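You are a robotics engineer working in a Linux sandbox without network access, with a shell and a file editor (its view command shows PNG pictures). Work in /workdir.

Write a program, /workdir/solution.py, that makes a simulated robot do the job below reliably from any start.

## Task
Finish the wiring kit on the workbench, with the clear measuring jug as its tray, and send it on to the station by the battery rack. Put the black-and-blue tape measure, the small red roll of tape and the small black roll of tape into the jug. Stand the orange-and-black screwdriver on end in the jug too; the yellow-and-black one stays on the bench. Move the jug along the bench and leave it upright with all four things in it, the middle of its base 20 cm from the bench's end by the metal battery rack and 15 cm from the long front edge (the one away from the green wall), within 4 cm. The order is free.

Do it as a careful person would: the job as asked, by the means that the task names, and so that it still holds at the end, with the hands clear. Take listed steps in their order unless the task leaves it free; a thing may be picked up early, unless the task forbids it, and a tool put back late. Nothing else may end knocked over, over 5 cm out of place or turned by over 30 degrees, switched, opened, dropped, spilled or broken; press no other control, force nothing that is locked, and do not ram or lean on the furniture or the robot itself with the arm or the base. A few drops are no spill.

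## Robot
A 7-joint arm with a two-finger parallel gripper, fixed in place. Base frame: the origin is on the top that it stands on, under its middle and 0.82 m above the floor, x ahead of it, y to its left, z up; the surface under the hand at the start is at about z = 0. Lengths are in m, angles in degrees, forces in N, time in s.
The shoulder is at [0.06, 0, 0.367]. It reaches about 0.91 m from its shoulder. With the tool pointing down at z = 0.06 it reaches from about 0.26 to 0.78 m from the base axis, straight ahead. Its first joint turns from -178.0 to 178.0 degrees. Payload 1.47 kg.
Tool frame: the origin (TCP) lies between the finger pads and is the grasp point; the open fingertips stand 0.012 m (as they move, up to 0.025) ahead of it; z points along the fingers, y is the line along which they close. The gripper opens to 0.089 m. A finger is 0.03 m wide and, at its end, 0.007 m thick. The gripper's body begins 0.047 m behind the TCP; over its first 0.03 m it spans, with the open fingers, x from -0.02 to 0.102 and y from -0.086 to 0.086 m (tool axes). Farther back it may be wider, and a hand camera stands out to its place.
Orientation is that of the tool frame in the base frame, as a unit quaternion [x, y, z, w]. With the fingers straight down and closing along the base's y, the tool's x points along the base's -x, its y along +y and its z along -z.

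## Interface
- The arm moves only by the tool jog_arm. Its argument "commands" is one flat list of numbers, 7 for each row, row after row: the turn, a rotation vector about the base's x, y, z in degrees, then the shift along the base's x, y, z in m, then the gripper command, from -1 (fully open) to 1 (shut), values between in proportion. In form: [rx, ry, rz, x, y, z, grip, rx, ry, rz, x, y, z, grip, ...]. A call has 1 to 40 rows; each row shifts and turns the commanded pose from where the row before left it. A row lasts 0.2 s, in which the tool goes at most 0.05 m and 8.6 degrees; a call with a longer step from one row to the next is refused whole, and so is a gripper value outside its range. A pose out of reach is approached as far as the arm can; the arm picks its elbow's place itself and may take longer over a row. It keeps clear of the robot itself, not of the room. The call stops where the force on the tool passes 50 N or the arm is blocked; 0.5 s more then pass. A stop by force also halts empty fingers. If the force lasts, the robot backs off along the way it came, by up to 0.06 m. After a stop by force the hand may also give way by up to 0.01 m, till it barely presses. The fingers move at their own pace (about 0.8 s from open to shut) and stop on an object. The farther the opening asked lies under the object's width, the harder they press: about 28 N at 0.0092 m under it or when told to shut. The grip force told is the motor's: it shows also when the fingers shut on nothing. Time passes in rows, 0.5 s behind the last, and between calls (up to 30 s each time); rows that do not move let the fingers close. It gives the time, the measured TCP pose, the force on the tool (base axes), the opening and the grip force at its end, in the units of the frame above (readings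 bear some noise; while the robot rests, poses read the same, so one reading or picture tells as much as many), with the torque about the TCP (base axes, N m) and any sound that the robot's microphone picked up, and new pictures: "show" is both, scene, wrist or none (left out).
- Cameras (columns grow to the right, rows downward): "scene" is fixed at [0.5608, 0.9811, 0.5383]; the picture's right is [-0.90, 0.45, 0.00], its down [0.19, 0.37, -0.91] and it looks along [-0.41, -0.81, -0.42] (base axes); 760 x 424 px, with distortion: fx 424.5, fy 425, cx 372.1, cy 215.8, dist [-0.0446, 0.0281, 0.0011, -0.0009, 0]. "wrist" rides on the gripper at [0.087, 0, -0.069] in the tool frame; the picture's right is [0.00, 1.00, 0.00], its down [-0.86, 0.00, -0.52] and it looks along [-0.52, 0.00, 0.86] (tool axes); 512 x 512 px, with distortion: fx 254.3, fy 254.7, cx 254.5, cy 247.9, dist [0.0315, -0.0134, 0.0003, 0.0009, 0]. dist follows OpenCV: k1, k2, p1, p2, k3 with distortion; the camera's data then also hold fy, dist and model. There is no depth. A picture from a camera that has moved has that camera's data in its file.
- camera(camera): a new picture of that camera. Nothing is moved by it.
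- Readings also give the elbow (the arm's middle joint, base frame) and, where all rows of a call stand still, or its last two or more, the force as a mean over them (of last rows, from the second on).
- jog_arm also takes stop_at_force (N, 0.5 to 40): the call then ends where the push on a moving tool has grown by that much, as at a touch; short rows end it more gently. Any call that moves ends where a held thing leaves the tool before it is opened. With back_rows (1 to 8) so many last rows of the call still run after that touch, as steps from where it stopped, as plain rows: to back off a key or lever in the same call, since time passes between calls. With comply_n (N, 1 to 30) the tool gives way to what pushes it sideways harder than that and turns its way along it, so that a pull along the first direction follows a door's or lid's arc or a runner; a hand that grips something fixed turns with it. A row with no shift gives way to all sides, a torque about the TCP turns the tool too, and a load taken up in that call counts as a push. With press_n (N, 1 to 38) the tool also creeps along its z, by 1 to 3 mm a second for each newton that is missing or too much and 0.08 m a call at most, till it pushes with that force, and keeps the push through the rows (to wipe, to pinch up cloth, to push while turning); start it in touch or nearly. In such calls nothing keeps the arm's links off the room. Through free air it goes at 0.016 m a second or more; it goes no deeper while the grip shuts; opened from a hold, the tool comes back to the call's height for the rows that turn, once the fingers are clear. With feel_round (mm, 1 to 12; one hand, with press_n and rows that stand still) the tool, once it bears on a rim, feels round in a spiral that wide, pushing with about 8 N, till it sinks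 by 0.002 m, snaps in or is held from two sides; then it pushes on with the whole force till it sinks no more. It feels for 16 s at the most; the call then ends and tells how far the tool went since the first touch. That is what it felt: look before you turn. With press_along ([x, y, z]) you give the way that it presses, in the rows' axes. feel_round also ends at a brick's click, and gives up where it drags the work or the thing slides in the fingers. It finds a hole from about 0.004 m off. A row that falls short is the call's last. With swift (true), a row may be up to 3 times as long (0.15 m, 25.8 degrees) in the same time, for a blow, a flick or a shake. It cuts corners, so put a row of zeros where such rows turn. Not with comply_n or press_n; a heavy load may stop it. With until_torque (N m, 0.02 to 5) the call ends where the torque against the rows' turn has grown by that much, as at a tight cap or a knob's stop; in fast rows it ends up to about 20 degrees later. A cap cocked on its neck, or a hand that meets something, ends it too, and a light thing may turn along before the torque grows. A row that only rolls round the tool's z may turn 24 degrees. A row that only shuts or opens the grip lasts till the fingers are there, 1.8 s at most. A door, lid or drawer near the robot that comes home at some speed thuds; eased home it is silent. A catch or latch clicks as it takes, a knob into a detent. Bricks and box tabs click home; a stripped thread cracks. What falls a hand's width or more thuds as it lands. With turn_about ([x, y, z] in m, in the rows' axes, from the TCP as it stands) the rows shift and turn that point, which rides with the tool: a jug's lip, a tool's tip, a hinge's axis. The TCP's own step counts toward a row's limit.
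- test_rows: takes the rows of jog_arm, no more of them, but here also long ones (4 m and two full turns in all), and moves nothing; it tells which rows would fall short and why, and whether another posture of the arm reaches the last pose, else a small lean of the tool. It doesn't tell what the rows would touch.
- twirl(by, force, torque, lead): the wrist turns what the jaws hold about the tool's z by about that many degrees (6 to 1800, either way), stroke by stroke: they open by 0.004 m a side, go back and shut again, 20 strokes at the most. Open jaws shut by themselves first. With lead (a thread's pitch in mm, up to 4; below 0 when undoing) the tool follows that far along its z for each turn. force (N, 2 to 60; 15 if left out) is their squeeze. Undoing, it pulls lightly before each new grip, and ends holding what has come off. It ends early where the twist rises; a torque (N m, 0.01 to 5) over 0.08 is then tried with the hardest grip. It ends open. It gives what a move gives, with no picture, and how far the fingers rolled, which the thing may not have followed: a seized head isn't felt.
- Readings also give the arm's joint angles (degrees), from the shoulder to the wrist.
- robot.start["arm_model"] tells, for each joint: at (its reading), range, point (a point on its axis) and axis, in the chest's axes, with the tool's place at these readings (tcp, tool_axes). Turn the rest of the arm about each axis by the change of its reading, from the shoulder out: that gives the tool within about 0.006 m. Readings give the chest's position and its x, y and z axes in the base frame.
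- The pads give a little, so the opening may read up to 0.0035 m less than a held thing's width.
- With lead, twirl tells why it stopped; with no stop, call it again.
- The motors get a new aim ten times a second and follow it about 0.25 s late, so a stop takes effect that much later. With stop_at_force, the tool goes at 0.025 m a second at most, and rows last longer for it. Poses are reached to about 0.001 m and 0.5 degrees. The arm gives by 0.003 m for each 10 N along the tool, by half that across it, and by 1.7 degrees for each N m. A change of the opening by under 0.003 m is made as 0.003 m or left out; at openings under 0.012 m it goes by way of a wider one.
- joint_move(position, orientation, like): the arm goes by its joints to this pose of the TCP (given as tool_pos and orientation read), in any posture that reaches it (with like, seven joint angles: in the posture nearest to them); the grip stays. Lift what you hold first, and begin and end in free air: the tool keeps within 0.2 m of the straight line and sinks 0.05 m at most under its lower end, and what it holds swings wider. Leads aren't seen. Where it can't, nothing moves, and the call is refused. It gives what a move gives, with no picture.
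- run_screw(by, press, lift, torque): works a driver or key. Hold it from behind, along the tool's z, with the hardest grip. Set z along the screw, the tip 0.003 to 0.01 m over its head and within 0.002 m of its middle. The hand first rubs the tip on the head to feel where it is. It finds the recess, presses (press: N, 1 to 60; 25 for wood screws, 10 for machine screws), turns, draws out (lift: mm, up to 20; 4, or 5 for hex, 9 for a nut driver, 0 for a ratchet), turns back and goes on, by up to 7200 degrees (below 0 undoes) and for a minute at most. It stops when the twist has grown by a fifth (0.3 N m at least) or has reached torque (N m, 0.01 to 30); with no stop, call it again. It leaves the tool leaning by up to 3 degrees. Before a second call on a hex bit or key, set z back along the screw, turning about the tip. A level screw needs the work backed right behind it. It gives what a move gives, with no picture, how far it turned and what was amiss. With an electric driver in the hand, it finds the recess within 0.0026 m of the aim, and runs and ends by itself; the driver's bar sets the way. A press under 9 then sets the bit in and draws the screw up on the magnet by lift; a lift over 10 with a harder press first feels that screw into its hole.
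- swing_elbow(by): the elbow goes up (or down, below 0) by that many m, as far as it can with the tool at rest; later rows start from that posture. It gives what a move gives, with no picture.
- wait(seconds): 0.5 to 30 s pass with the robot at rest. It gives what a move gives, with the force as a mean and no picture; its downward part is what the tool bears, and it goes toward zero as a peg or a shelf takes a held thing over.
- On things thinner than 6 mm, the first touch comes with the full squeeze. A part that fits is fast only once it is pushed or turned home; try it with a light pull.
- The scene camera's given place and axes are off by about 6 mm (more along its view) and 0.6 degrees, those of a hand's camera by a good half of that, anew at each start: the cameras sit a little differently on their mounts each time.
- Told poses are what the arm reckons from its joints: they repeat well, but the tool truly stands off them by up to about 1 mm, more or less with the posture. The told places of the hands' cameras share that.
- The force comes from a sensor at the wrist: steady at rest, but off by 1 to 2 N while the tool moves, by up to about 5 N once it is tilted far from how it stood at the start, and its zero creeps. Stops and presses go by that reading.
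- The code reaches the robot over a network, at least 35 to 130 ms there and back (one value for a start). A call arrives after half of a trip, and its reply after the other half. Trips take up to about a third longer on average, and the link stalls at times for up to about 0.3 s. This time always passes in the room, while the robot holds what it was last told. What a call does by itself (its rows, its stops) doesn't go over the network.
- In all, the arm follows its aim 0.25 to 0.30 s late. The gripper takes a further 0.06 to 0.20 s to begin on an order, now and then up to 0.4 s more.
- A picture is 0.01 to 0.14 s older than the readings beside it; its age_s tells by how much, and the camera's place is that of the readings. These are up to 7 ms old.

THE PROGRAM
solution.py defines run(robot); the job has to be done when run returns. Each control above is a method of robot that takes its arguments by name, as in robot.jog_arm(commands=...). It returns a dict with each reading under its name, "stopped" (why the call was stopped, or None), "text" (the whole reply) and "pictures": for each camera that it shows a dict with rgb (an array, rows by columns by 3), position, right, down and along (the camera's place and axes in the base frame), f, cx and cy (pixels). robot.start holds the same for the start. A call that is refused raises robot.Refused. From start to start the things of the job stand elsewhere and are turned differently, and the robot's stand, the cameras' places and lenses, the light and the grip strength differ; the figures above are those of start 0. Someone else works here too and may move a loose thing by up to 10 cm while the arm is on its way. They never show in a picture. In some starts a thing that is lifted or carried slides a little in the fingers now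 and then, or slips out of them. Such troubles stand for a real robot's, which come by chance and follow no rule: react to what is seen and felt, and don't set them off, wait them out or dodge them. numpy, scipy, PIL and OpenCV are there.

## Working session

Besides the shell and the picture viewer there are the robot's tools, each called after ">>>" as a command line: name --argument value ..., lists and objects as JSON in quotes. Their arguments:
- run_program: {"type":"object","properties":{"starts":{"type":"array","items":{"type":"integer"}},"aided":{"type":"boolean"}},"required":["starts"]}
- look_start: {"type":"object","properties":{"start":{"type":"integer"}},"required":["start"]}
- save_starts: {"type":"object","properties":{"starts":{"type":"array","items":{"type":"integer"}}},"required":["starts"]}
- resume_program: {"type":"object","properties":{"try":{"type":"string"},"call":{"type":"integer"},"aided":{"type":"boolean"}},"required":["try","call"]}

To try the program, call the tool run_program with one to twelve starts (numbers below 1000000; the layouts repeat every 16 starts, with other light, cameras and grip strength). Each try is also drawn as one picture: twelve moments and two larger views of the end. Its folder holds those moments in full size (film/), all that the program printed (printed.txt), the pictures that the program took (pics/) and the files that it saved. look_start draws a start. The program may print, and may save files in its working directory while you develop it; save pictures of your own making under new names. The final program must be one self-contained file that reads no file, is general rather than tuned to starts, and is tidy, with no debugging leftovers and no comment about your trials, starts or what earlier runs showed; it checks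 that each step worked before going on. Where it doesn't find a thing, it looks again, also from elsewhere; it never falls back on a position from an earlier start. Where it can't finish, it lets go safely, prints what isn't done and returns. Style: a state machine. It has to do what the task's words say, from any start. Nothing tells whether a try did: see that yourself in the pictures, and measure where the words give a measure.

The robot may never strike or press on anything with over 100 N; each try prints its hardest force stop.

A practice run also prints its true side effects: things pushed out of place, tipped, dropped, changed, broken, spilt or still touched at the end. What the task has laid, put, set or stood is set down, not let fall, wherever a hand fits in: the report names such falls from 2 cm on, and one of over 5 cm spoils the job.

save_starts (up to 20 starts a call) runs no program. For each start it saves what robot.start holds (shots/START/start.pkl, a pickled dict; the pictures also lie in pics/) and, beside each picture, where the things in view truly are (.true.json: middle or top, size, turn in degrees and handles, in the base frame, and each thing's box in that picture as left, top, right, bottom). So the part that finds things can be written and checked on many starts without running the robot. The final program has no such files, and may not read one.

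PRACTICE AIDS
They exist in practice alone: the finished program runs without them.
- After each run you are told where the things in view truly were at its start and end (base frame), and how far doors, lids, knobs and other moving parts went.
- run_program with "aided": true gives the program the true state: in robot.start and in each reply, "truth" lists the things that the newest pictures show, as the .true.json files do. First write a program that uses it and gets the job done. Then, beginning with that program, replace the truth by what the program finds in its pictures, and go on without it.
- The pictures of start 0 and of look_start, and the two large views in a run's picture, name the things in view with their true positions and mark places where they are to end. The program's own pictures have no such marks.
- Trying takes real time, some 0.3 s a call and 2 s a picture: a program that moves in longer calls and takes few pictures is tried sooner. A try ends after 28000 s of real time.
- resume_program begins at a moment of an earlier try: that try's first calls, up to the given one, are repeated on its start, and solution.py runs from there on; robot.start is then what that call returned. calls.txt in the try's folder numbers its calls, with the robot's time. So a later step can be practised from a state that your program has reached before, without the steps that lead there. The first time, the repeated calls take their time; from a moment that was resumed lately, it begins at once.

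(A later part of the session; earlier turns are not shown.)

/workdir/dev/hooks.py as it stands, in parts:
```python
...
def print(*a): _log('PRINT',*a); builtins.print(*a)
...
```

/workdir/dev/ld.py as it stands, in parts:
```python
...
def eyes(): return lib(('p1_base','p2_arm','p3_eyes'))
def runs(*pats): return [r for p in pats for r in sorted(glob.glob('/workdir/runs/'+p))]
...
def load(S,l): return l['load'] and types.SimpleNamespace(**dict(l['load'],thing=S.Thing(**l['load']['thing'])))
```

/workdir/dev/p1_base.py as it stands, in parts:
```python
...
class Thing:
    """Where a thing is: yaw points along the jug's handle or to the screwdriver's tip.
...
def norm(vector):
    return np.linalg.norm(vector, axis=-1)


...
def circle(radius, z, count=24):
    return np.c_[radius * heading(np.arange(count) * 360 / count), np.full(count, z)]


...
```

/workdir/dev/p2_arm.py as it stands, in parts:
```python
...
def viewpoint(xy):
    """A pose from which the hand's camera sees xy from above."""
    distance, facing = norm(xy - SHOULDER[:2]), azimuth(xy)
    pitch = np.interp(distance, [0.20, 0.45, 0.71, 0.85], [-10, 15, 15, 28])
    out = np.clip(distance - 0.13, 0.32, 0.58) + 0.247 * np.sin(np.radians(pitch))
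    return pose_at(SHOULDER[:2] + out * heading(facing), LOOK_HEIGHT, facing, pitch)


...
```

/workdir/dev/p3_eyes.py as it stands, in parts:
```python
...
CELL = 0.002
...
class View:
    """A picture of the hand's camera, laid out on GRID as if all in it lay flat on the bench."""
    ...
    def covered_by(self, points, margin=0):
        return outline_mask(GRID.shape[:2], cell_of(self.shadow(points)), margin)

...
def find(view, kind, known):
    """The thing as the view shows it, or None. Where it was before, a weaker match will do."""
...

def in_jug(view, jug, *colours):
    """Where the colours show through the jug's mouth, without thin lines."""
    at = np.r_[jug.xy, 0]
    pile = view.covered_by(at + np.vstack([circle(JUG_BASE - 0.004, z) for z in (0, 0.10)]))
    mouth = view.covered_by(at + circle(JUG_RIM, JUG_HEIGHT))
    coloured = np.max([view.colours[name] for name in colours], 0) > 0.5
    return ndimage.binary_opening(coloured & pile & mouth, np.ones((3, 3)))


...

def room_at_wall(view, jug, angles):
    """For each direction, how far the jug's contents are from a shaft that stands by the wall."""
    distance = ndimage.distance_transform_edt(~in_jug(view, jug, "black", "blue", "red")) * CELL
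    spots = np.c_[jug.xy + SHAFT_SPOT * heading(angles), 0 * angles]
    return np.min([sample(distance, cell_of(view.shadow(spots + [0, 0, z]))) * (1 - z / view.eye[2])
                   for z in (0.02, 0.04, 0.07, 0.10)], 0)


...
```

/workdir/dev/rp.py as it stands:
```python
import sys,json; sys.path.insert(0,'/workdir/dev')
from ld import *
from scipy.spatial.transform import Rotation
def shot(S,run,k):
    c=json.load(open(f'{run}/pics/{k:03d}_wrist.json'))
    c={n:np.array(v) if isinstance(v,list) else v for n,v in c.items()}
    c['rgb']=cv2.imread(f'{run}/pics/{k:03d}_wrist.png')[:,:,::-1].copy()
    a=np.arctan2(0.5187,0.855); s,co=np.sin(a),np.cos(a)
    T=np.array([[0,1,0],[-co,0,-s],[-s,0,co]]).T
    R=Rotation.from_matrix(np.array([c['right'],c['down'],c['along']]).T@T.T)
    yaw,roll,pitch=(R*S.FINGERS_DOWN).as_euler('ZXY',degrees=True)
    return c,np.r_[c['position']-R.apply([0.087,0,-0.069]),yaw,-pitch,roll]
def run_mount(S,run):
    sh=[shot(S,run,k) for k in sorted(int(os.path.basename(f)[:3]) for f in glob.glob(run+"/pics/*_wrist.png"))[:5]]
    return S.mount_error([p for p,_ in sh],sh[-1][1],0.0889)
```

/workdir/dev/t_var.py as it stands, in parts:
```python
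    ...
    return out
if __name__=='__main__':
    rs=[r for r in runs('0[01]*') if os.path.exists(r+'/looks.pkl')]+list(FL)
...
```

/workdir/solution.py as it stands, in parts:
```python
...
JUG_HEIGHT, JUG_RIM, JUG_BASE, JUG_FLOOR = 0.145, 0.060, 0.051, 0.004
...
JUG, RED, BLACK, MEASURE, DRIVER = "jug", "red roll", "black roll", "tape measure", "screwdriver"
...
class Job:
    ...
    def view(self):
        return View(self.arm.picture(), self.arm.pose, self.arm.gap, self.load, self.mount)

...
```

View /tmp/j.png

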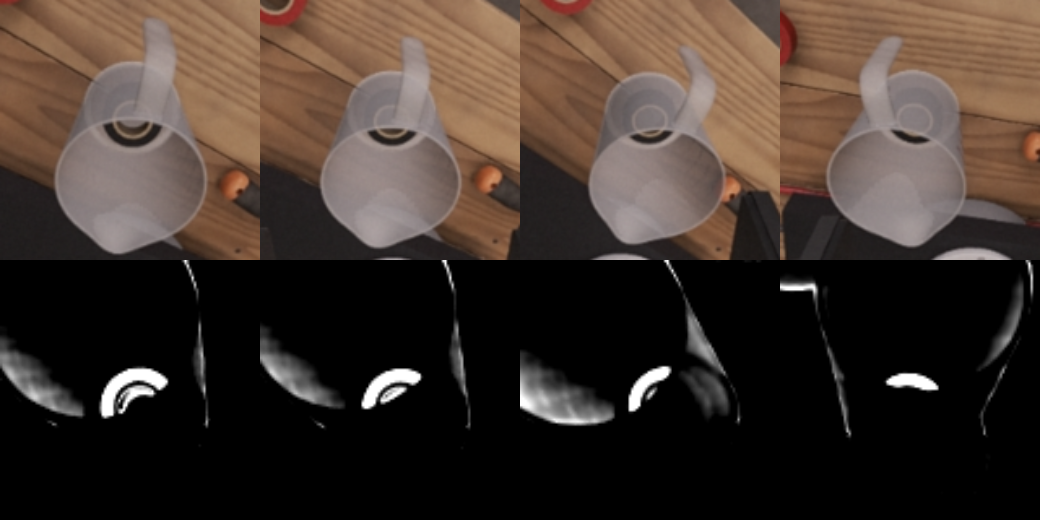

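```bash
cd /workdir && grep -n "def viewpoint" -A22 dev/p2_arm.py dev/p1_base.py; cat dev/build.sh; cat runs/027_start774/calls.txt | head -60 | cut -c1-150; ls runs/027_start774 runs/023_start320 runs/018_start208
```

```text
dev/p2_arm.py:105:def viewpoint(xy):
dev/p2_arm.py-106-    """A pose from which the hand's camera sees xy from above."""
dev/p2_arm.py-107-    distance, facing = norm(xy - SHOULDER[:2]), azimuth(xy)
dev/p2_arm.py-108-    pitch = np.interp(distance, [0.20, 0.45, 0.71, 0.85], [-10, 15, 15, 28])
dev/p2_arm.py-109-    out = np.clip(distance - 0.13, 0.32, 0.58) + 0.247 * np.sin(np.radians(pitch))
dev/p2_arm.py-110-    return pose_at(SHOULDER[:2] + out * heading(facing), LOOK_HEIGHT, facing, pitch)
dev/p2_arm.py-111-
dev/p2_arm.py-112-
dev/p2_arm.py-113-def route(start, goal, height):
dev/p2_arm.py-114-    """Up to height, across (round the robot's column) and down to goal."""
dev/p2_arm.py-115-    way = [at_height(start, max(start[2], height)), at_height(goal, max(goal[2], height))]
dev/p2_arm.py-116-    a, b = way[0][:2] - SHOULDER[:2], way[1][:2] - SHOULDER[:2]
dev/p2_arm.py-117-    share = np.clip(-a @ (b - a) / max((b - a) @ (b - a), 1e-9), 0, 1)
dev/p2_arm.py-118-    nearest = a + share * (b - a)
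dev/p2_arm.py-119-    if norm(nearest) < min(0.24, norm(a) - 0.01, norm(b) - 0.01):
dev/p2_arm.py-120-        via = way[0] + share * (way[1] - way[0])
dev/p2_arm.py-121-        via[:2] = SHOULDER[:2] + 0.25 * heading(bearing(nearest) if nearest[0] > 0.05 else 0)
dev/p2_arm.py-122-        way.insert(1, via)
dev/p2_arm.py-123-    return way + [goal]
dev/p2_arm.py-124-
dev/p2_arm.py-125-
dev/p2_arm.py-126-def arm_span(pose):
dev/p2_arm.py-127-    """The distance from the shoulder to the wrist; the stretched arm spans 0.645."""
#!/bin/bash
cd /workdir/dev
case $1 in
 dev) cat p1_base.py p2_arm.py p3_eyes.py p4_job.py hooks.py > ../solution.py;;
 sc) cat p1_base.py p2_arm.py p3_eyes.py p4_job.py hooks.py scramble.py $2 > ../solution.py;;
 final) cat p1_base.py p2_arm.py p3_eyes.py p4_job.py > ../solution.py;;
esac
cd ..; python -c "import ast;ast.parse(open('solution.py').read())" && wc -l solution.py
1 2.4 s joint_move
2 2.5 s camera
3 4.4 s joint_move
4 4.5 s camera
5 6.4 s joint_move
6 6.5 s camera
7 8.7 s joint_move
8 8.8 s camera
9 15.7 s joint_move
10 15.8 s camera
11 19.1 s joint_move
12 19.2 s camera
13 21.1 s test_rows
14 24.2 s jog_arm
15 25.0 s jog_arm
16 25.2 s camera
17 29.3 s jog_arm
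18 29.5 s camera
19 31.6 s jog_arm
20 32.0 s test_rows
21 36.5 s jog_arm
22 36.6 s camera
23 41.4 s jog_arm
24 42.6 s wait
25 42.7 s camera
26 44.2 s jog_arm
27 45.6 s jog_arm
28 47.5 s joint_move
29 47.6 s camera
30 49.6 s wait
31 50.6 s joint_move
32 50.8 s camera
33 52.6 s joint_move
34 52.7 s camera
35 55.4 s joint_move
36 55.5 s camera
37 57.9 s joint_move
38 58.0 s camera
39 61.5 s joint_move
40 61.6 s camera
41 65.5 s joint_move
42 65.6 s camera
43 70.4 s joint_move
44 70.5 s camera
45 75.1 s joint_move
46 75.2 s camera
47 78.1 s joint_move
48 78.2 s camera
49 83.7 s joint_move
50 83.8 s camera
51 85.9 s wait
52 87.0 s joint_move
53 87.1 s camera
54 89.0 s joint_move
55 89.1 s camera
56 92.2 s joint_move
57 92.3 s camera
58 94.3 s joint_move
59 94.5 s camera
60 96.5 s joint_move
runs/018_start208:
calls.txt
film
film.png
pics
printed.txt
solution.py

runs/023_start320:
calls.txt
film
film.png
pics
printed.txt
solution.py

runs/027_start774:
calls.txt
film
film.png
pics
printed.txt
solution.py
```

```bash
cd /workdir/dev && cat > t_injug.py <<'EOF'
from rp import *
from multiprocessing import Pool
np.set_printoptions(precision=3,suppress=True)
S=eyes()
def one(run):
    try: m=run_mount(S,run)
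    except Exception as e: return run,[]
    ks=sorted(int(os.path.basename(f)[:3]) for f in glob.glob(run+'/pics/*_wrist.png'))
    out=[];jug=None
    for k in ks[1:]:
        p,pose=shot(S,run,k)
        if pose[2]<0.33 or pose[4]>40: continue
        v=S.View(p,pose,0.07,None,m)
        j=S.find(v,S.JUG,jug)
        if j is None: continue
        jug=j
        if S.norm(S.viewpoint(j.xy)[:2]-pose[:2])>0.045: continue
        at=np.r_[j.xy,0]
        mouth=v.covered_by(at+S.circle(S.JUG_RIM,S.JUG_HEIGHT))
        floor=v.covered_by(at+S.circle(S.JUG_BASE-0.004,0.01))
        out.append((k,j.xy.round(3).tolist(),round((floor&mouth).sum()/floor.sum(),2),*[int(S.in_jug(v,j,c).sum()*4) for c in('black','red','blue')]))
    return run,out
if __name__=='__main__':
    R=runs('018*','021*','023*','024*','027*')
    with Pool(os.cpu_count()) as P: res=P.map(one,R)
    pickle.dump(res,open('/tmp/injug.pkl','wb'))
    for r,o in res:
        print(os.path.basename(r),o[0][1] if o else None,' | '.join(f'{f} {b},{rd},{bl}' for k,xy,f,b,rd,bl in o[:6]))
EOF
nproc; time OMP_NUM_THREADS=1 python3 t_injug.py
```

```text
2
018_start208 [0.274, 0.082] 0.62 56,0,0 | 0.62 1252,0,0 | 0.62 284,1288,0 | 0.62 5332,0,1048 | 0.62 5472,0,1032 | 1.0 4472,176,340
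018_start209 [0.255, 0.074] 0.54 252,0,0 | 0.54 1504,0,0 | 0.55 488,1104,0 | 0.55 4676,304,220 | 0.55 4676,308,232 | 1.0 4408,200,316
018_start210 [0.319, 0.058] 0.8 0,0,0 | 0.81 0,0,0 | 0.81 1636,0,0 | 0.81 72,1968,0 | 0.82 4224,756,800 | 0.81 4180,772,796
018_start211 [0.369, 0.058] 1.0 0,0,0 | 0.97 0,0,0 | 0.97 1960,0,0 | 0.98 0,2048,0 | 0.97 3956,528,672 | 0.97 3948,532,676
018_start212 [0.256, 0.094] 0.57 176,0,0 | 0.58 1480,0,0 | 0.57 576,956,0 | 0.59 3772,168,488 | 0.57 3716,164,496 | 1.0 4732,0,344
018_start213 [0.356, 0.049] 0.98 0,0,0 | 0.94 0,0,0 | 0.95 1900,0,0 | 0.95 160,2036,0 | 0.94 3852,612,748 | 0.94 3816,588,640
018_start214 [0.227, 0.099] 0.44 340,0,0 | 0.44 1360,0,0 | 0.44 704,800,0 | 0.43 4708,96,228 | 0.44 4740,84,232 | 1.0 4100,48,344
018_start215 [0.364, 0.061] 0.99 0,0,0 | 0.96 0,0,0 | 0.96 1920,0,0 | 0.96 96,1820,0 | 0.96 3892,680,668 | 0.96 3900,660,644
021_start216 [0.35, 0.055] 0.91 0,0,0 | 0.88 0,0,0 | 0.89 1940,0,0 | 0.89 60,1908,0 | 0.9 3848,436,400 | 0.89 3880,404,392
021_start217 [0.266, 0.099] 0.65 996,0,0 | 0.65 2384,0,0 | 0.65 1332,1344,0 | 0.65 5184,152,620 | 0.64 5140,128,728 | 1.0 4132,188,308
021_start218 [0.244, 0.11] 0.58 672,0,0 | 0.55 1852,0,0 | 0.55 916,1256,0 | 0.56 5204,352,236 | 0.56 5120,328,252 | 1.0 5612,184,340
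021_start219 [0.267, 0.031] 0.42 0,0,0 | 0.53 0,0,0 | 0.52 1408,0,0 | 0.53 420,1228,0 | 0.52 3912,0,1808 | 0.51 4020,0,1836
021_start220 [0.257, 0.099] 0.61 144,0,0 | 0.6 1268,0,0 | 0.6 548,1068,0 | 0.6 3876,132,280 | 0.6 3836,148,264 | 1.0 4756,0,372
021_start221 [0.355, 0.102] 0.97 0,0,0 | 0.97 2032,0,0 | 0.97 172,1876,0 | 0.98 4060,508,436 | 0.97 4040,508,448 | 1.0 4188,152,360
021_start222 [0.329, 0.1] 0.9 0,0,0 | 0.9 1936,0,0 | 0.9 48,1988,0 | 0.9 3980,740,776 | 0.9 3968,740,796 | 1.0 4788,0,340
021_start223 [0.285, 0.093] 0.69 0,0,0 | 0.67 1476,0,0 | 0.68 92,1380,0 | 0.68 4856,268,788 | 0.68 4836,280,792 | 1.0 4340,0,352
021_start230 [0.228, 0.097] 0.43 648,0,0 | 0.43 1492,0,0 | 0.44 892,852,0 | 0.43 4748,60,260 | 0.44 4788,84,248 | 1.0 5516,36,348
021_start239 [0.288, 0.094] 0.69 416,0,0 | 0.7 1796,0,0 | 0.7 568,1432,0 | 0.7 4964,260,256 | 0.69 5068,284,260 | 1.0 4108,100,268
023_start320 [0.275, 0.08] 0.65 0,0,0 | 0.65 1292,0,0 | 0.65 0,1196,0 | 0.66 4712,0,976 | 0.65 4700,0,956 | 1.0 4016,156,300
023_start337 [0.258, 0.075] 0.54 104,0,0 | 0.53 1164,0,0 | 0.54 268,1028,0 | 0.56 3908,232,216 | 0.55 3756,196,212 | 1.0 4484,128,276
023_start354 [0.318, 0.061] 0.79 0,0,0 | 0.82 0,0,0 | 0.82 1568,0,0 | 0.83 132,1796,0 | 0.82 3760,500,968 | 0.82 3716,496,976
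023_start371 [0.366, 0.059] 1.0 0,0,0 | 0.99 0,0,0 | 0.99 1968,0,0 | 0.99 156,1780,0 | 0.99 3904,600,608 | 0.99 3928,628,616
023_start388 [0.256, 0.092] 0.55 452,0,0 | 0.57 1616,0,0 | 0.56 760,1112,0 | 0.56 4592,512,464 | 0.56 4580,512,460 | 1.0 4580,228,320
023_start405 [0.354, 0.049] 0.96 0,0,0 | 0.93 0,0,0 | 0.93 1812,0,0 | 0.93 188,1800,0 | 0.93 4164,688,680 | 0.93 4180,664,628
023_start422 [0.228, 0.098] 0.46 412,0,0 | 0.46 1252,0,0 | 0.46 680,960,0 | 0.47 4524,72,240 | 0.47 4632,92,252 | 1.0 4884,96,340
023_start439 [0.363, 0.06] 1.0 0,0,0 | 0.96 0,0,0 | 0.96 2000,0,0 | 0.96 144,1792,0 | 0.96 4020,656,624 | 0.96 4056,644,612
023_start456 [0.351, 0.054] 0.94 0,0,0 | 0.91 0,0,0 | 0.9 1940,0,0 | 0.9 72,1892,0 | 0.9 4060,452,416 | 0.91 4052,452,404
023_start473 [0.265, 0.1] 0.6 264,0,0 | 0.6 1596,0,0 | 0.61 660,1180,0 | 0.61 4368,120,812 | 0.61 4320,124,804 | 1.0 5836,0,340
023_start490 [0.248, 0.112] 0.55 0,0,0 | 0.56 1080,0,0 | 0.56 176,1028,0 | 0.55 4120,188,240 | 0.56 4084,192,244 | 1.0 3704,92,372
023_start507 [0.269, 0.032] 0.45 0,0,0 | 0.56 0,0,0 | 0.56 1244,0,0 | 0.55 332,1048,0 | 0.55 4400,312,268 | 0.56 4388,284,248
024_start524 [0.254, 0.101] 0.59 704,0,0 | 0.58 1912,0,0 | 0.59 872,1368,0 | 0.58 5360,0,2184 | 0.59 5256,0,2184 | 1.0 5456,0,1720
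024_start541 [0.358, 0.099] 0.98 0,0,0 | 0.98 1924,0,0 | 0.98 144,1952,0 | 0.98 3492,156,1696 | 0.98 3480,176,1692 | 1.0 3940,0,1444
024_start558 [0.331, 0.101] 0.9 0,0,0 | 0.9 1972,0,0 | 0.9 48,1944,0 | 0.89 4052,668,736 | 0.89 4048,644,732 | 1.0 4028,36,336
024_start575 [0.289, 0.095] 0.71 312,0,0 | 0.71 1696,0,0 | 0.72 572,1340,0 | 0.72 4508,188,952 | 0.72 4472,184,940 | 1.0 5484,132,344
024_start604 [0.258, 0.101] 0.61 36,0,0 | 0.61 1220,0,0 | 0.61 380,1076,0 | 0.6 4924,36,1020 | 0.6 4884,56,1032 | 1.0 4772,276,396
024_start621 [0.356, 0.101] 1.0 0,0,0 | 1.0 1944,0,0 | 0.99 292,1896,0 | 1.0 3924,424,428 | 1.0 3940,432,432 | 1.0 4304,0,388
024_start638 [0.328, 0.102] 0.86 112,0,0 | 0.89 2120,0,0 | 0.88 332,2044,0 | 0.89 4104,0,1748 | 0.89 4160,0,1724 | 1.0 5332,0,1460
024_start655 [0.284, 0.095] 0.71 572,0,0 | 0.71 1916,0,0 | 0.71 668,1388,0 | 0.7 5300,344,620 | 0.7 5296,340,600 | 1.0 5144,320,324
027_start704 [0.276, 0.08] 0.62 104,0,0 | 0.63 1308,0,0 | 0.63 208,1252,0 | 0.63 5508,0,1108 | 0.63 5492,0,1116 | 1.0 4880,336,360
027_start722 [0.319, 0.06] 0.79 0,0,0 | 0.81 0,0,0 | 0.81 1596,0,0 | 0.81 48,1936,0 | 0.8 4020,504,836 | 0.81 4052,504,820
027_start739 [0.369, 0.06] 1.0 0,0,0 | 0.99 0,0,0 | 0.99 1900,0,0 | 0.99 180,1916,0 | 0.99 3740,660,688 | 0.99 3736,656,684
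027_start757 [0.354, 0.049] 0.94 0,0,0 | 0.9 0,0,0 | 0.91 1944,0,0 | 0.91 108,1744,0 | 0.91 4040,584,584 | 0.91 4064,588,644
027_start774 [0.227, 0.097] 0.43 0,0,0 | 0.43 984,0,0 | 0.32 744,0,0 | 0.44 236,848,0 | 0.43 4376,36,232 | 0.43 4380,36,228
027_start791 [0.365, 0.06] 1.0 0,0,0 | 0.99 0,0,0 | 0.99 1924,0,0 | 0.99 160,2080,0 | 0.99 3764,648,668 | 0.99 3744,652,648
027_start809 [0.269, 0.102] 0.61 204,0,0 | 0.63 1672,0,0 | 0.62 560,1204,0 | 0.61 4304,184,648 | 0.61 4212,192,652 | 1.0 5424,144,348
027_start827 [0.268, 0.034] 0.44 0,0,0 | 0.55 0,0,0 | 0.54 1352,0,0 | 0.54 324,992,0 | 0.55 4320,132,232 | 0.55 4300,144,224
027_start844 [0.257, 0.102] 0.57 148,0,0 | 0.59 1296,0,0 | 0.59 436,1048,0 | 0.58 4724,0,1096 | 0.57 4768,0,1140 | 1.0 4948,60,356
027_start861 [0.355, 0.104] 0.98 0,0,0 | 0.98 2016,0,0 | 0.98 72,1940,0 | 0.97 3960,564,416 | 0.97 3948,540,420 | 1.0 4472,220,368
027_start878 [0.327, 0.102] 0.89 104,0,0 | 0.88 2060,0,0 | 0.89 332,2020,0 | 0.88 4300,772,892 | 0.89 4348,756,876 | 1.0 5444,0,372
027_start895 [0.285, 0.095] 0.69 0,0,0 | 0.69 1452,0,0 | 0.69 292,1444,0 | 0.69 4628,352,760 | 0.69 4624,332,736 | 1.0 4604,144,336
real	3m15.553s
user	5m29.718s
sys	0m4.808s
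```

```bash
cd /workdir/dev && cat > t_injug2.py <<'EOF'
from rp import *
from multiprocessing import Pool
S=eyes()
def one(a):
    run,o=a; m=run_mount(S,run); out=[]
    for k,xy,f,b,rd,bl in o[:4]:
        if rd>0 or bl>0: break
        p,pose=shot(S,run,k); v=S.View(p,pose,0.07,None,m)
        j=S.Thing(S.JUG,np.array(xy)); at=np.r_[j.xy,0]
        mouth=v.covered_by(at+S.circle(S.JUG_RIM,S.JUG_HEIGHT))
        floor=v.covered_by(at+S.circle(S.JUG_BASE-0.004,0.02))&mouth
        out.append(round(float(S.in_jug(v,j,'black')[floor].mean()),2))
    return os.path.basename(run),out
if __name__=='__main__':
    res=pickle.load(open('/tmp/injug.pkl','rb'))
    with Pool(2) as P: r=P.map(one,res)
    print('; '.join(f'{n[9:]} {o}' for n,o in r))
EOF
time OMP_NUM_THREADS=1 python3 t_injug2.py
```

```text
208 [0.0, 0.24]; 209 [0.0, 0.26]; 210 [0.0, 0.0, 0.24]; 211 [0.0, 0.0, 0.25]; 212 [0.0, 0.26]; 213 [0.0, 0.0, 0.25]; 214 [0.0, 0.28]; 215 [0.0, 0.0, 0.25]; 216 [0.0, 0.0, 0.27]; 217 [0.02, 0.27]; 218 [0.0, 0.24]; 219 [0.0, 0.0, 0.31]; 220 [0.0, 0.23]; 221 [0.0, 0.26]; 222 [0.0, 0.27]; 223 [0.0, 0.26]; 230 [0.01, 0.26]; 239 [0.0, 0.24]; 320 [0.0, 0.24]; 337 [0.0, 0.24]; 354 [0.0, 0.0, 0.24]; 371 [0.0, 0.0, 0.25]; 388 [0.0, 0.24]; 405 [0.0, 0.0, 0.25]; 422 [0.0, 0.25]; 439 [0.0, 0.0, 0.26]; 456 [0.0, 0.0, 0.27]; 473 [0.0, 0.26]; 490 [0.0, 0.23]; 507 [0.0, 0.0, 0.26]; 524 [0.0, 0.25]; 541 [0.0, 0.25]; 558 [0.0, 0.28]; 575 [0.0, 0.23]; 604 [0.0, 0.24]; 621 [0.0, 0.25]; 638 [0.0, 0.28]; 655 [0.0, 0.25]; 704 [0.0, 0.25]; 722 [0.0, 0.0, 0.24]; 739 [0.0, 0.0, 0.24]; 757 [0.0, 0.0, 0.27]; 774 [0.0, 0.26, 0.25]; 791 [0.0, 0.0, 0.25]; 809 [0.0, 0.26]; 827 [0.0, 0.0, 0.29]; 844 [0.0, 0.23]; 861 [0.0, 0.26]; 878 [0.0, 0.28]; 895 [0.0, 0.25]
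real	0m8.255s
user	0m12.075s
sys	0m1.441s
```

```bash
cd /workdir/dev && python3 - <<'EOF'
s=open('p3_eyes.py').read()
a=s.index('def in_jug(view, jug, *colours):'); b=s.index('def room_at_wall')
s=s[:a]+'''def through_mouth(view, jug, *heights):
    """Where the jug's inside at these heights shows through its mouth."""
    at = np.r_[jug.xy, 0]
    inside = view.covered_by(at + np.vstack([circle(JUG_BASE - 0.004, z) for z in heights]))
    return inside & view.covered_by(at + circle(JUG_RIM, JUG_HEIGHT))


def in_jug(view, jug, *colours):
    """Where the colours show in the jug, without thin lines."""
    coloured = np.max([view.colours[name] for name in colours], 0) > 0.5
    return ndimage.binary_opening(coloured & through_mouth(view, jug, 0, 0.10), np.ones((3, 3)))


def shows_in_jug(view, jug, kind):
    """Black counts on the jug's floor alone, since dark things outside show through its wall."""
    if kind == BLACK:
        floor = through_mouth(view, jug, 0.02)
        return in_jug(view, jug, "black")[floor].sum() > 0.12 * floor.sum()
    colour, least = {RED: ("red", 3e-4), MEASURE: ("blue", 5e-5)}[kind]
    return in_jug(view, jug, colour).sum() * CELL ** 2 > least


'''+s[b:]
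open('p3_eyes.py','w').write(s)
EOF
./build.sh final; cd ..; awk 'length>100' solution.py | wc -l
for s in 704 757 774 827; do echo == $s; cat runs/027_start$s/printed.txt; awk '{printf "%s:%s ",$1,$4}' runs/027_start$s/calls.txt | sed 's/jog_arm/j/g;s/joint_move/M/g;s/camera/C/g;s/test_rows/t/g;s/wait/w/g' | cut -c1-900; echo; done
```

```text
1419 solution.py
0
== 704
Setback: the fingers met something on the way to the red roll
Done: the jug stands at its place with all four things in it.
1:M 2:C 3:M 4:C 5:M 6:C 7:M 8:C 9:M 10:C 11:M 12:C 13:t 14:j 15:j 16:C 17:j 18:C 19:j 20:t 21:j 22:C 23:j 24:w 25:C 26:j 27:j 28:M 29:C 30:M 31:C 32:t 33:j 34:j 35:C 36:j 37:w 38:j 39:j 40:M 41:C 42:M 43:C 44:t 45:j 46:j 47:C 48:j 49:C 50:j 51:t 52:j 53:C 54:t 55:j 56:C 57:j 58:w 59:C 60:j 61:j 62:M 63:C 64:M 65:C 66:t 67:j 68:j 69:C 70:j 71:C 72:j 73:t 74:j 75:C 76:j 77:j 78:w 79:C 80:j 81:j 82:M 83:C 84:M 85:C 86:t 87:j 88:j 89:C 90:j 91:j 92:t 93:w 94:j 95:w 96:j 97:w 98:j 99:j 100:j 101:j 102:M 103:C 104:M 105:C 106:t 107:j 108:j 109:C 110:t 111:j 112:j 113:C 114:j 115:j 116:t 117:w 118:j 119:j 120:w 121:j 122:j 123:j 124:j 125:M 126:C 127:t 128:j 129:j 130:C 131:j 132:j 133:t 134:j 135:j 136:M 137:C 138:M 139:t 140:j 141:C 142:j 143:C 144:j 145:j 146:j 147:M 148:C 

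== 757
Setback: the black roll isn't between the fingers
Done: the jug stands at its place with all four things in it.
1:M 2:C 3:M 4:C 5:M 6:C 7:M 8:C 9:M 10:C 11:M 12:C 13:t 14:j 15:j 16:C 17:j 18:C 19:w 20:j 21:j 22:M 23:C 24:t 25:j 26:j 27:C 28:j 29:C 30:j 31:t 32:j 33:C 34:j 35:w 36:C 37:j 38:j 39:M 40:C 41:M 42:C 43:t 44:j 45:j 46:C 47:j 48:C 49:j 50:t 51:j 52:C 53:j 54:w 55:C 56:j 57:j 58:M 59:C 60:M 61:C 62:t 63:j 64:j 65:C 66:j 67:C 68:j 69:t 70:j 71:C 72:j 73:w 74:C 75:j 76:j 77:M 78:C 79:M 80:C 81:t 82:j 83:j 84:C 85:j 86:j 87:t 88:w 89:j 90:w 91:j 92:w 93:j 94:j 95:j 96:j 97:M 98:C 99:M 100:C 101:t 102:j 103:j 104:C 105:j 106:j 107:t 108:j 109:j 110:M 111:C 112:M 113:t 114:j 115:C 116:j 117:C 118:j 119:j 120:j 121:M 122:C 

== 774
Setback: the black roll isn't to be seen in the jug
Setback: the black roll is nowhere to be seen
Setback: the black roll is nowhere to be seen
Setback: the red roll isn't between the fingers
Setback: the fingers met something on the way to the red roll
Not done: the black roll isn't in the jug.
1:M 2:C 3:M 4:C 5:M 6:C 7:M 8:C 9:M 10:C 11:M 12:C 13:t 14:j 15:j 16:C 17:j 18:C 19:j 20:t 21:j 22:C 23:j 24:w 25:C 26:j 27:j 28:M 29:C 30:w 31:M 32:C 33:M 34:C 35:M 36:C 37:M 38:C 39:M 40:C 41:M 42:C 43:M 44:C 45:M 46:C 47:M 48:C 49:M 50:C 51:w 52:M 53:C 54:M 55:C 56:M 57:C 58:M 59:C 60:M 61:C 62:M 63:C 64:M 65:C 66:M 67:C 68:M 69:C 70:M 71:C 72:w 73:M 74:C 75:t 76:j 77:j 78:C 79:j 80:C 81:w 82:j 83:j 84:M 85:C 86:M 87:C 88:t 89:j 90:j 91:C 92:j 93:w 94:j 95:j 96:M 97:C 98:t 99:j 100:j 101:C 102:j 103:C 104:j 105:t 106:j 107:C 108:j 109:w 110:C 111:j 112:j 113:M 114:C 115:M 116:C 117:t 118:j 119:j 120:C 121:j 122:C 123:j 124:t 125:j 126:C 127:j 128:w 129:C 130:j 131:j 132:M 133:C 134:M 135:C 136:t 137:j 138:j 139:C 140:j 141:j 142:t 143:w 144:j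 145:w 146:j 147:w 148:j 149:j 150:j 151:j 152:M 153:C 154:M 155:C 156:t 157:j 158:j 159:C 160:t 161:j 162:j 163:C 164:j 165:j 166:t 167:w 168:j 

== 827
Setback: the red roll isn't between the fingers
Done: the jug stands at its place with all four things in it.
1:M 2:C 3:M 4:C 5:M 6:C 7:M 8:C 9:M 10:C 11:M 12:C 13:t 14:j 15:j 16:C 17:j 18:C 19:j 20:t 21:j 22:C 23:j 24:w 25:C 26:j 27:j 28:M 29:C 30:M 31:C 32:t 33:j 34:j 35:C 36:j 37:C 38:w 39:j 40:j 41:M 42:C 43:M 44:C 45:t 46:j 47:j 48:C 49:j 50:C 51:j 52:t 53:j 54:C 55:j 56:w 57:C 58:j 59:j 60:M 61:C 62:M 63:C 64:t 65:j 66:j 67:C 68:j 69:C 70:j 71:t 72:j 73:C 74:j 75:w 76:C 77:j 78:j 79:M 80:C 81:M 82:C 83:t 84:j 85:j 86:C 87:j 88:j 89:t 90:w 91:j 92:w 93:j 94:w 95:j 96:j 97:j 98:j 99:M 100:C 101:M 102:C 103:t 104:j 105:j 106:C 107:t 108:j 109:j 110:C 111:j 112:j 113:t 114:j 115:j 116:M 117:C 118:M 119:t 120:j 121:C 122:j 123:C 124:j 125:j 126:j 127:M 128:C 
```

```bash
cd /workdir && python3 - <<'EOF'
import cv2,glob,os,numpy as np
want={704:(31,35,41,47),757:(12,16,18,23),774:(74,78,80,87,91,97),827:(31,35,37,42)}
rows=[]
for s,calls in want.items():
    d=f'runs/027_start{s}'
    cams=[int(l.split()[0]) for l in open(d+'/calls.txt') if l.split()[3]=='camera']
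    pics=sorted(glob.glob(d+'/pics/*_wrist.png'))[1:]
    assert len(cams)==len(pics),(len(cams),len(pics))
    t=[]
    for c in calls:
        im=cv2.resize(cv2.imread(pics[cams.index(c)]),(290,290)); cv2.putText(im,f'{s} #{c}',(5,20),0,0.6,(0,255,255),2); t.append(im)
    t+= [np.zeros_like(t[0])]*(6-len(t)); rows.append(np.hstack(t))
cv2.imwrite('/tmp/sb.png',np.vstack(rows))
EOF
```

```text
(no output)
```

View /tmp/sb.png

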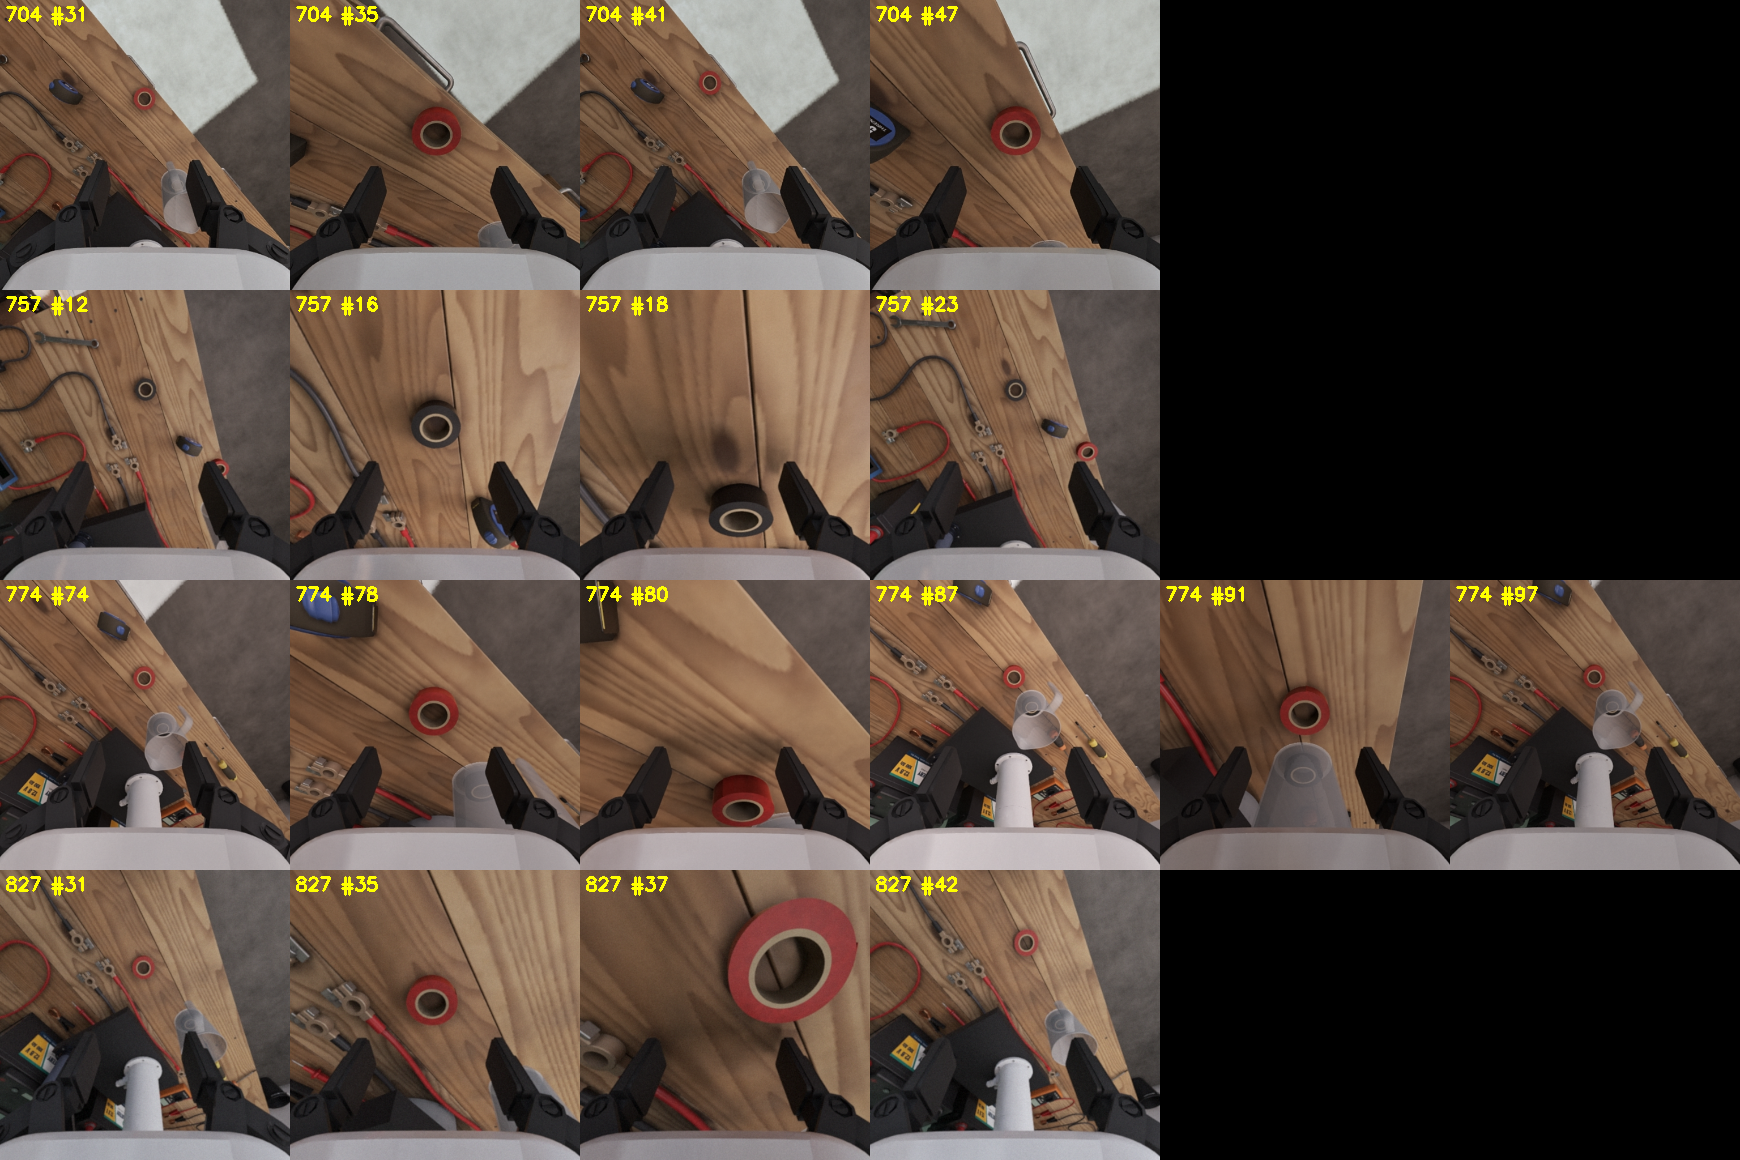

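```bash
cd /workdir && cp solution.py dev/final_v5.py && python3 -m pyflakes solution.py 2>&1 | head; diff dev/final_v4.py solution.py | wc -l; python3 -c "print([(s,s%16) for s in range(1008,1008+17*16,17)])"
```

```text
python3.13: No module named pyflakes
28
[(1008, 0), (1025, 1), (1042, 2), (1059, 3), (1076, 4), (1093, 5), (1110, 6), (1127, 7), (1144, 8), (1161, 9), (1178, 10), (1195, 11), (1212, 12), (1229, 13), (1246, 14), (1263, 15)]
```

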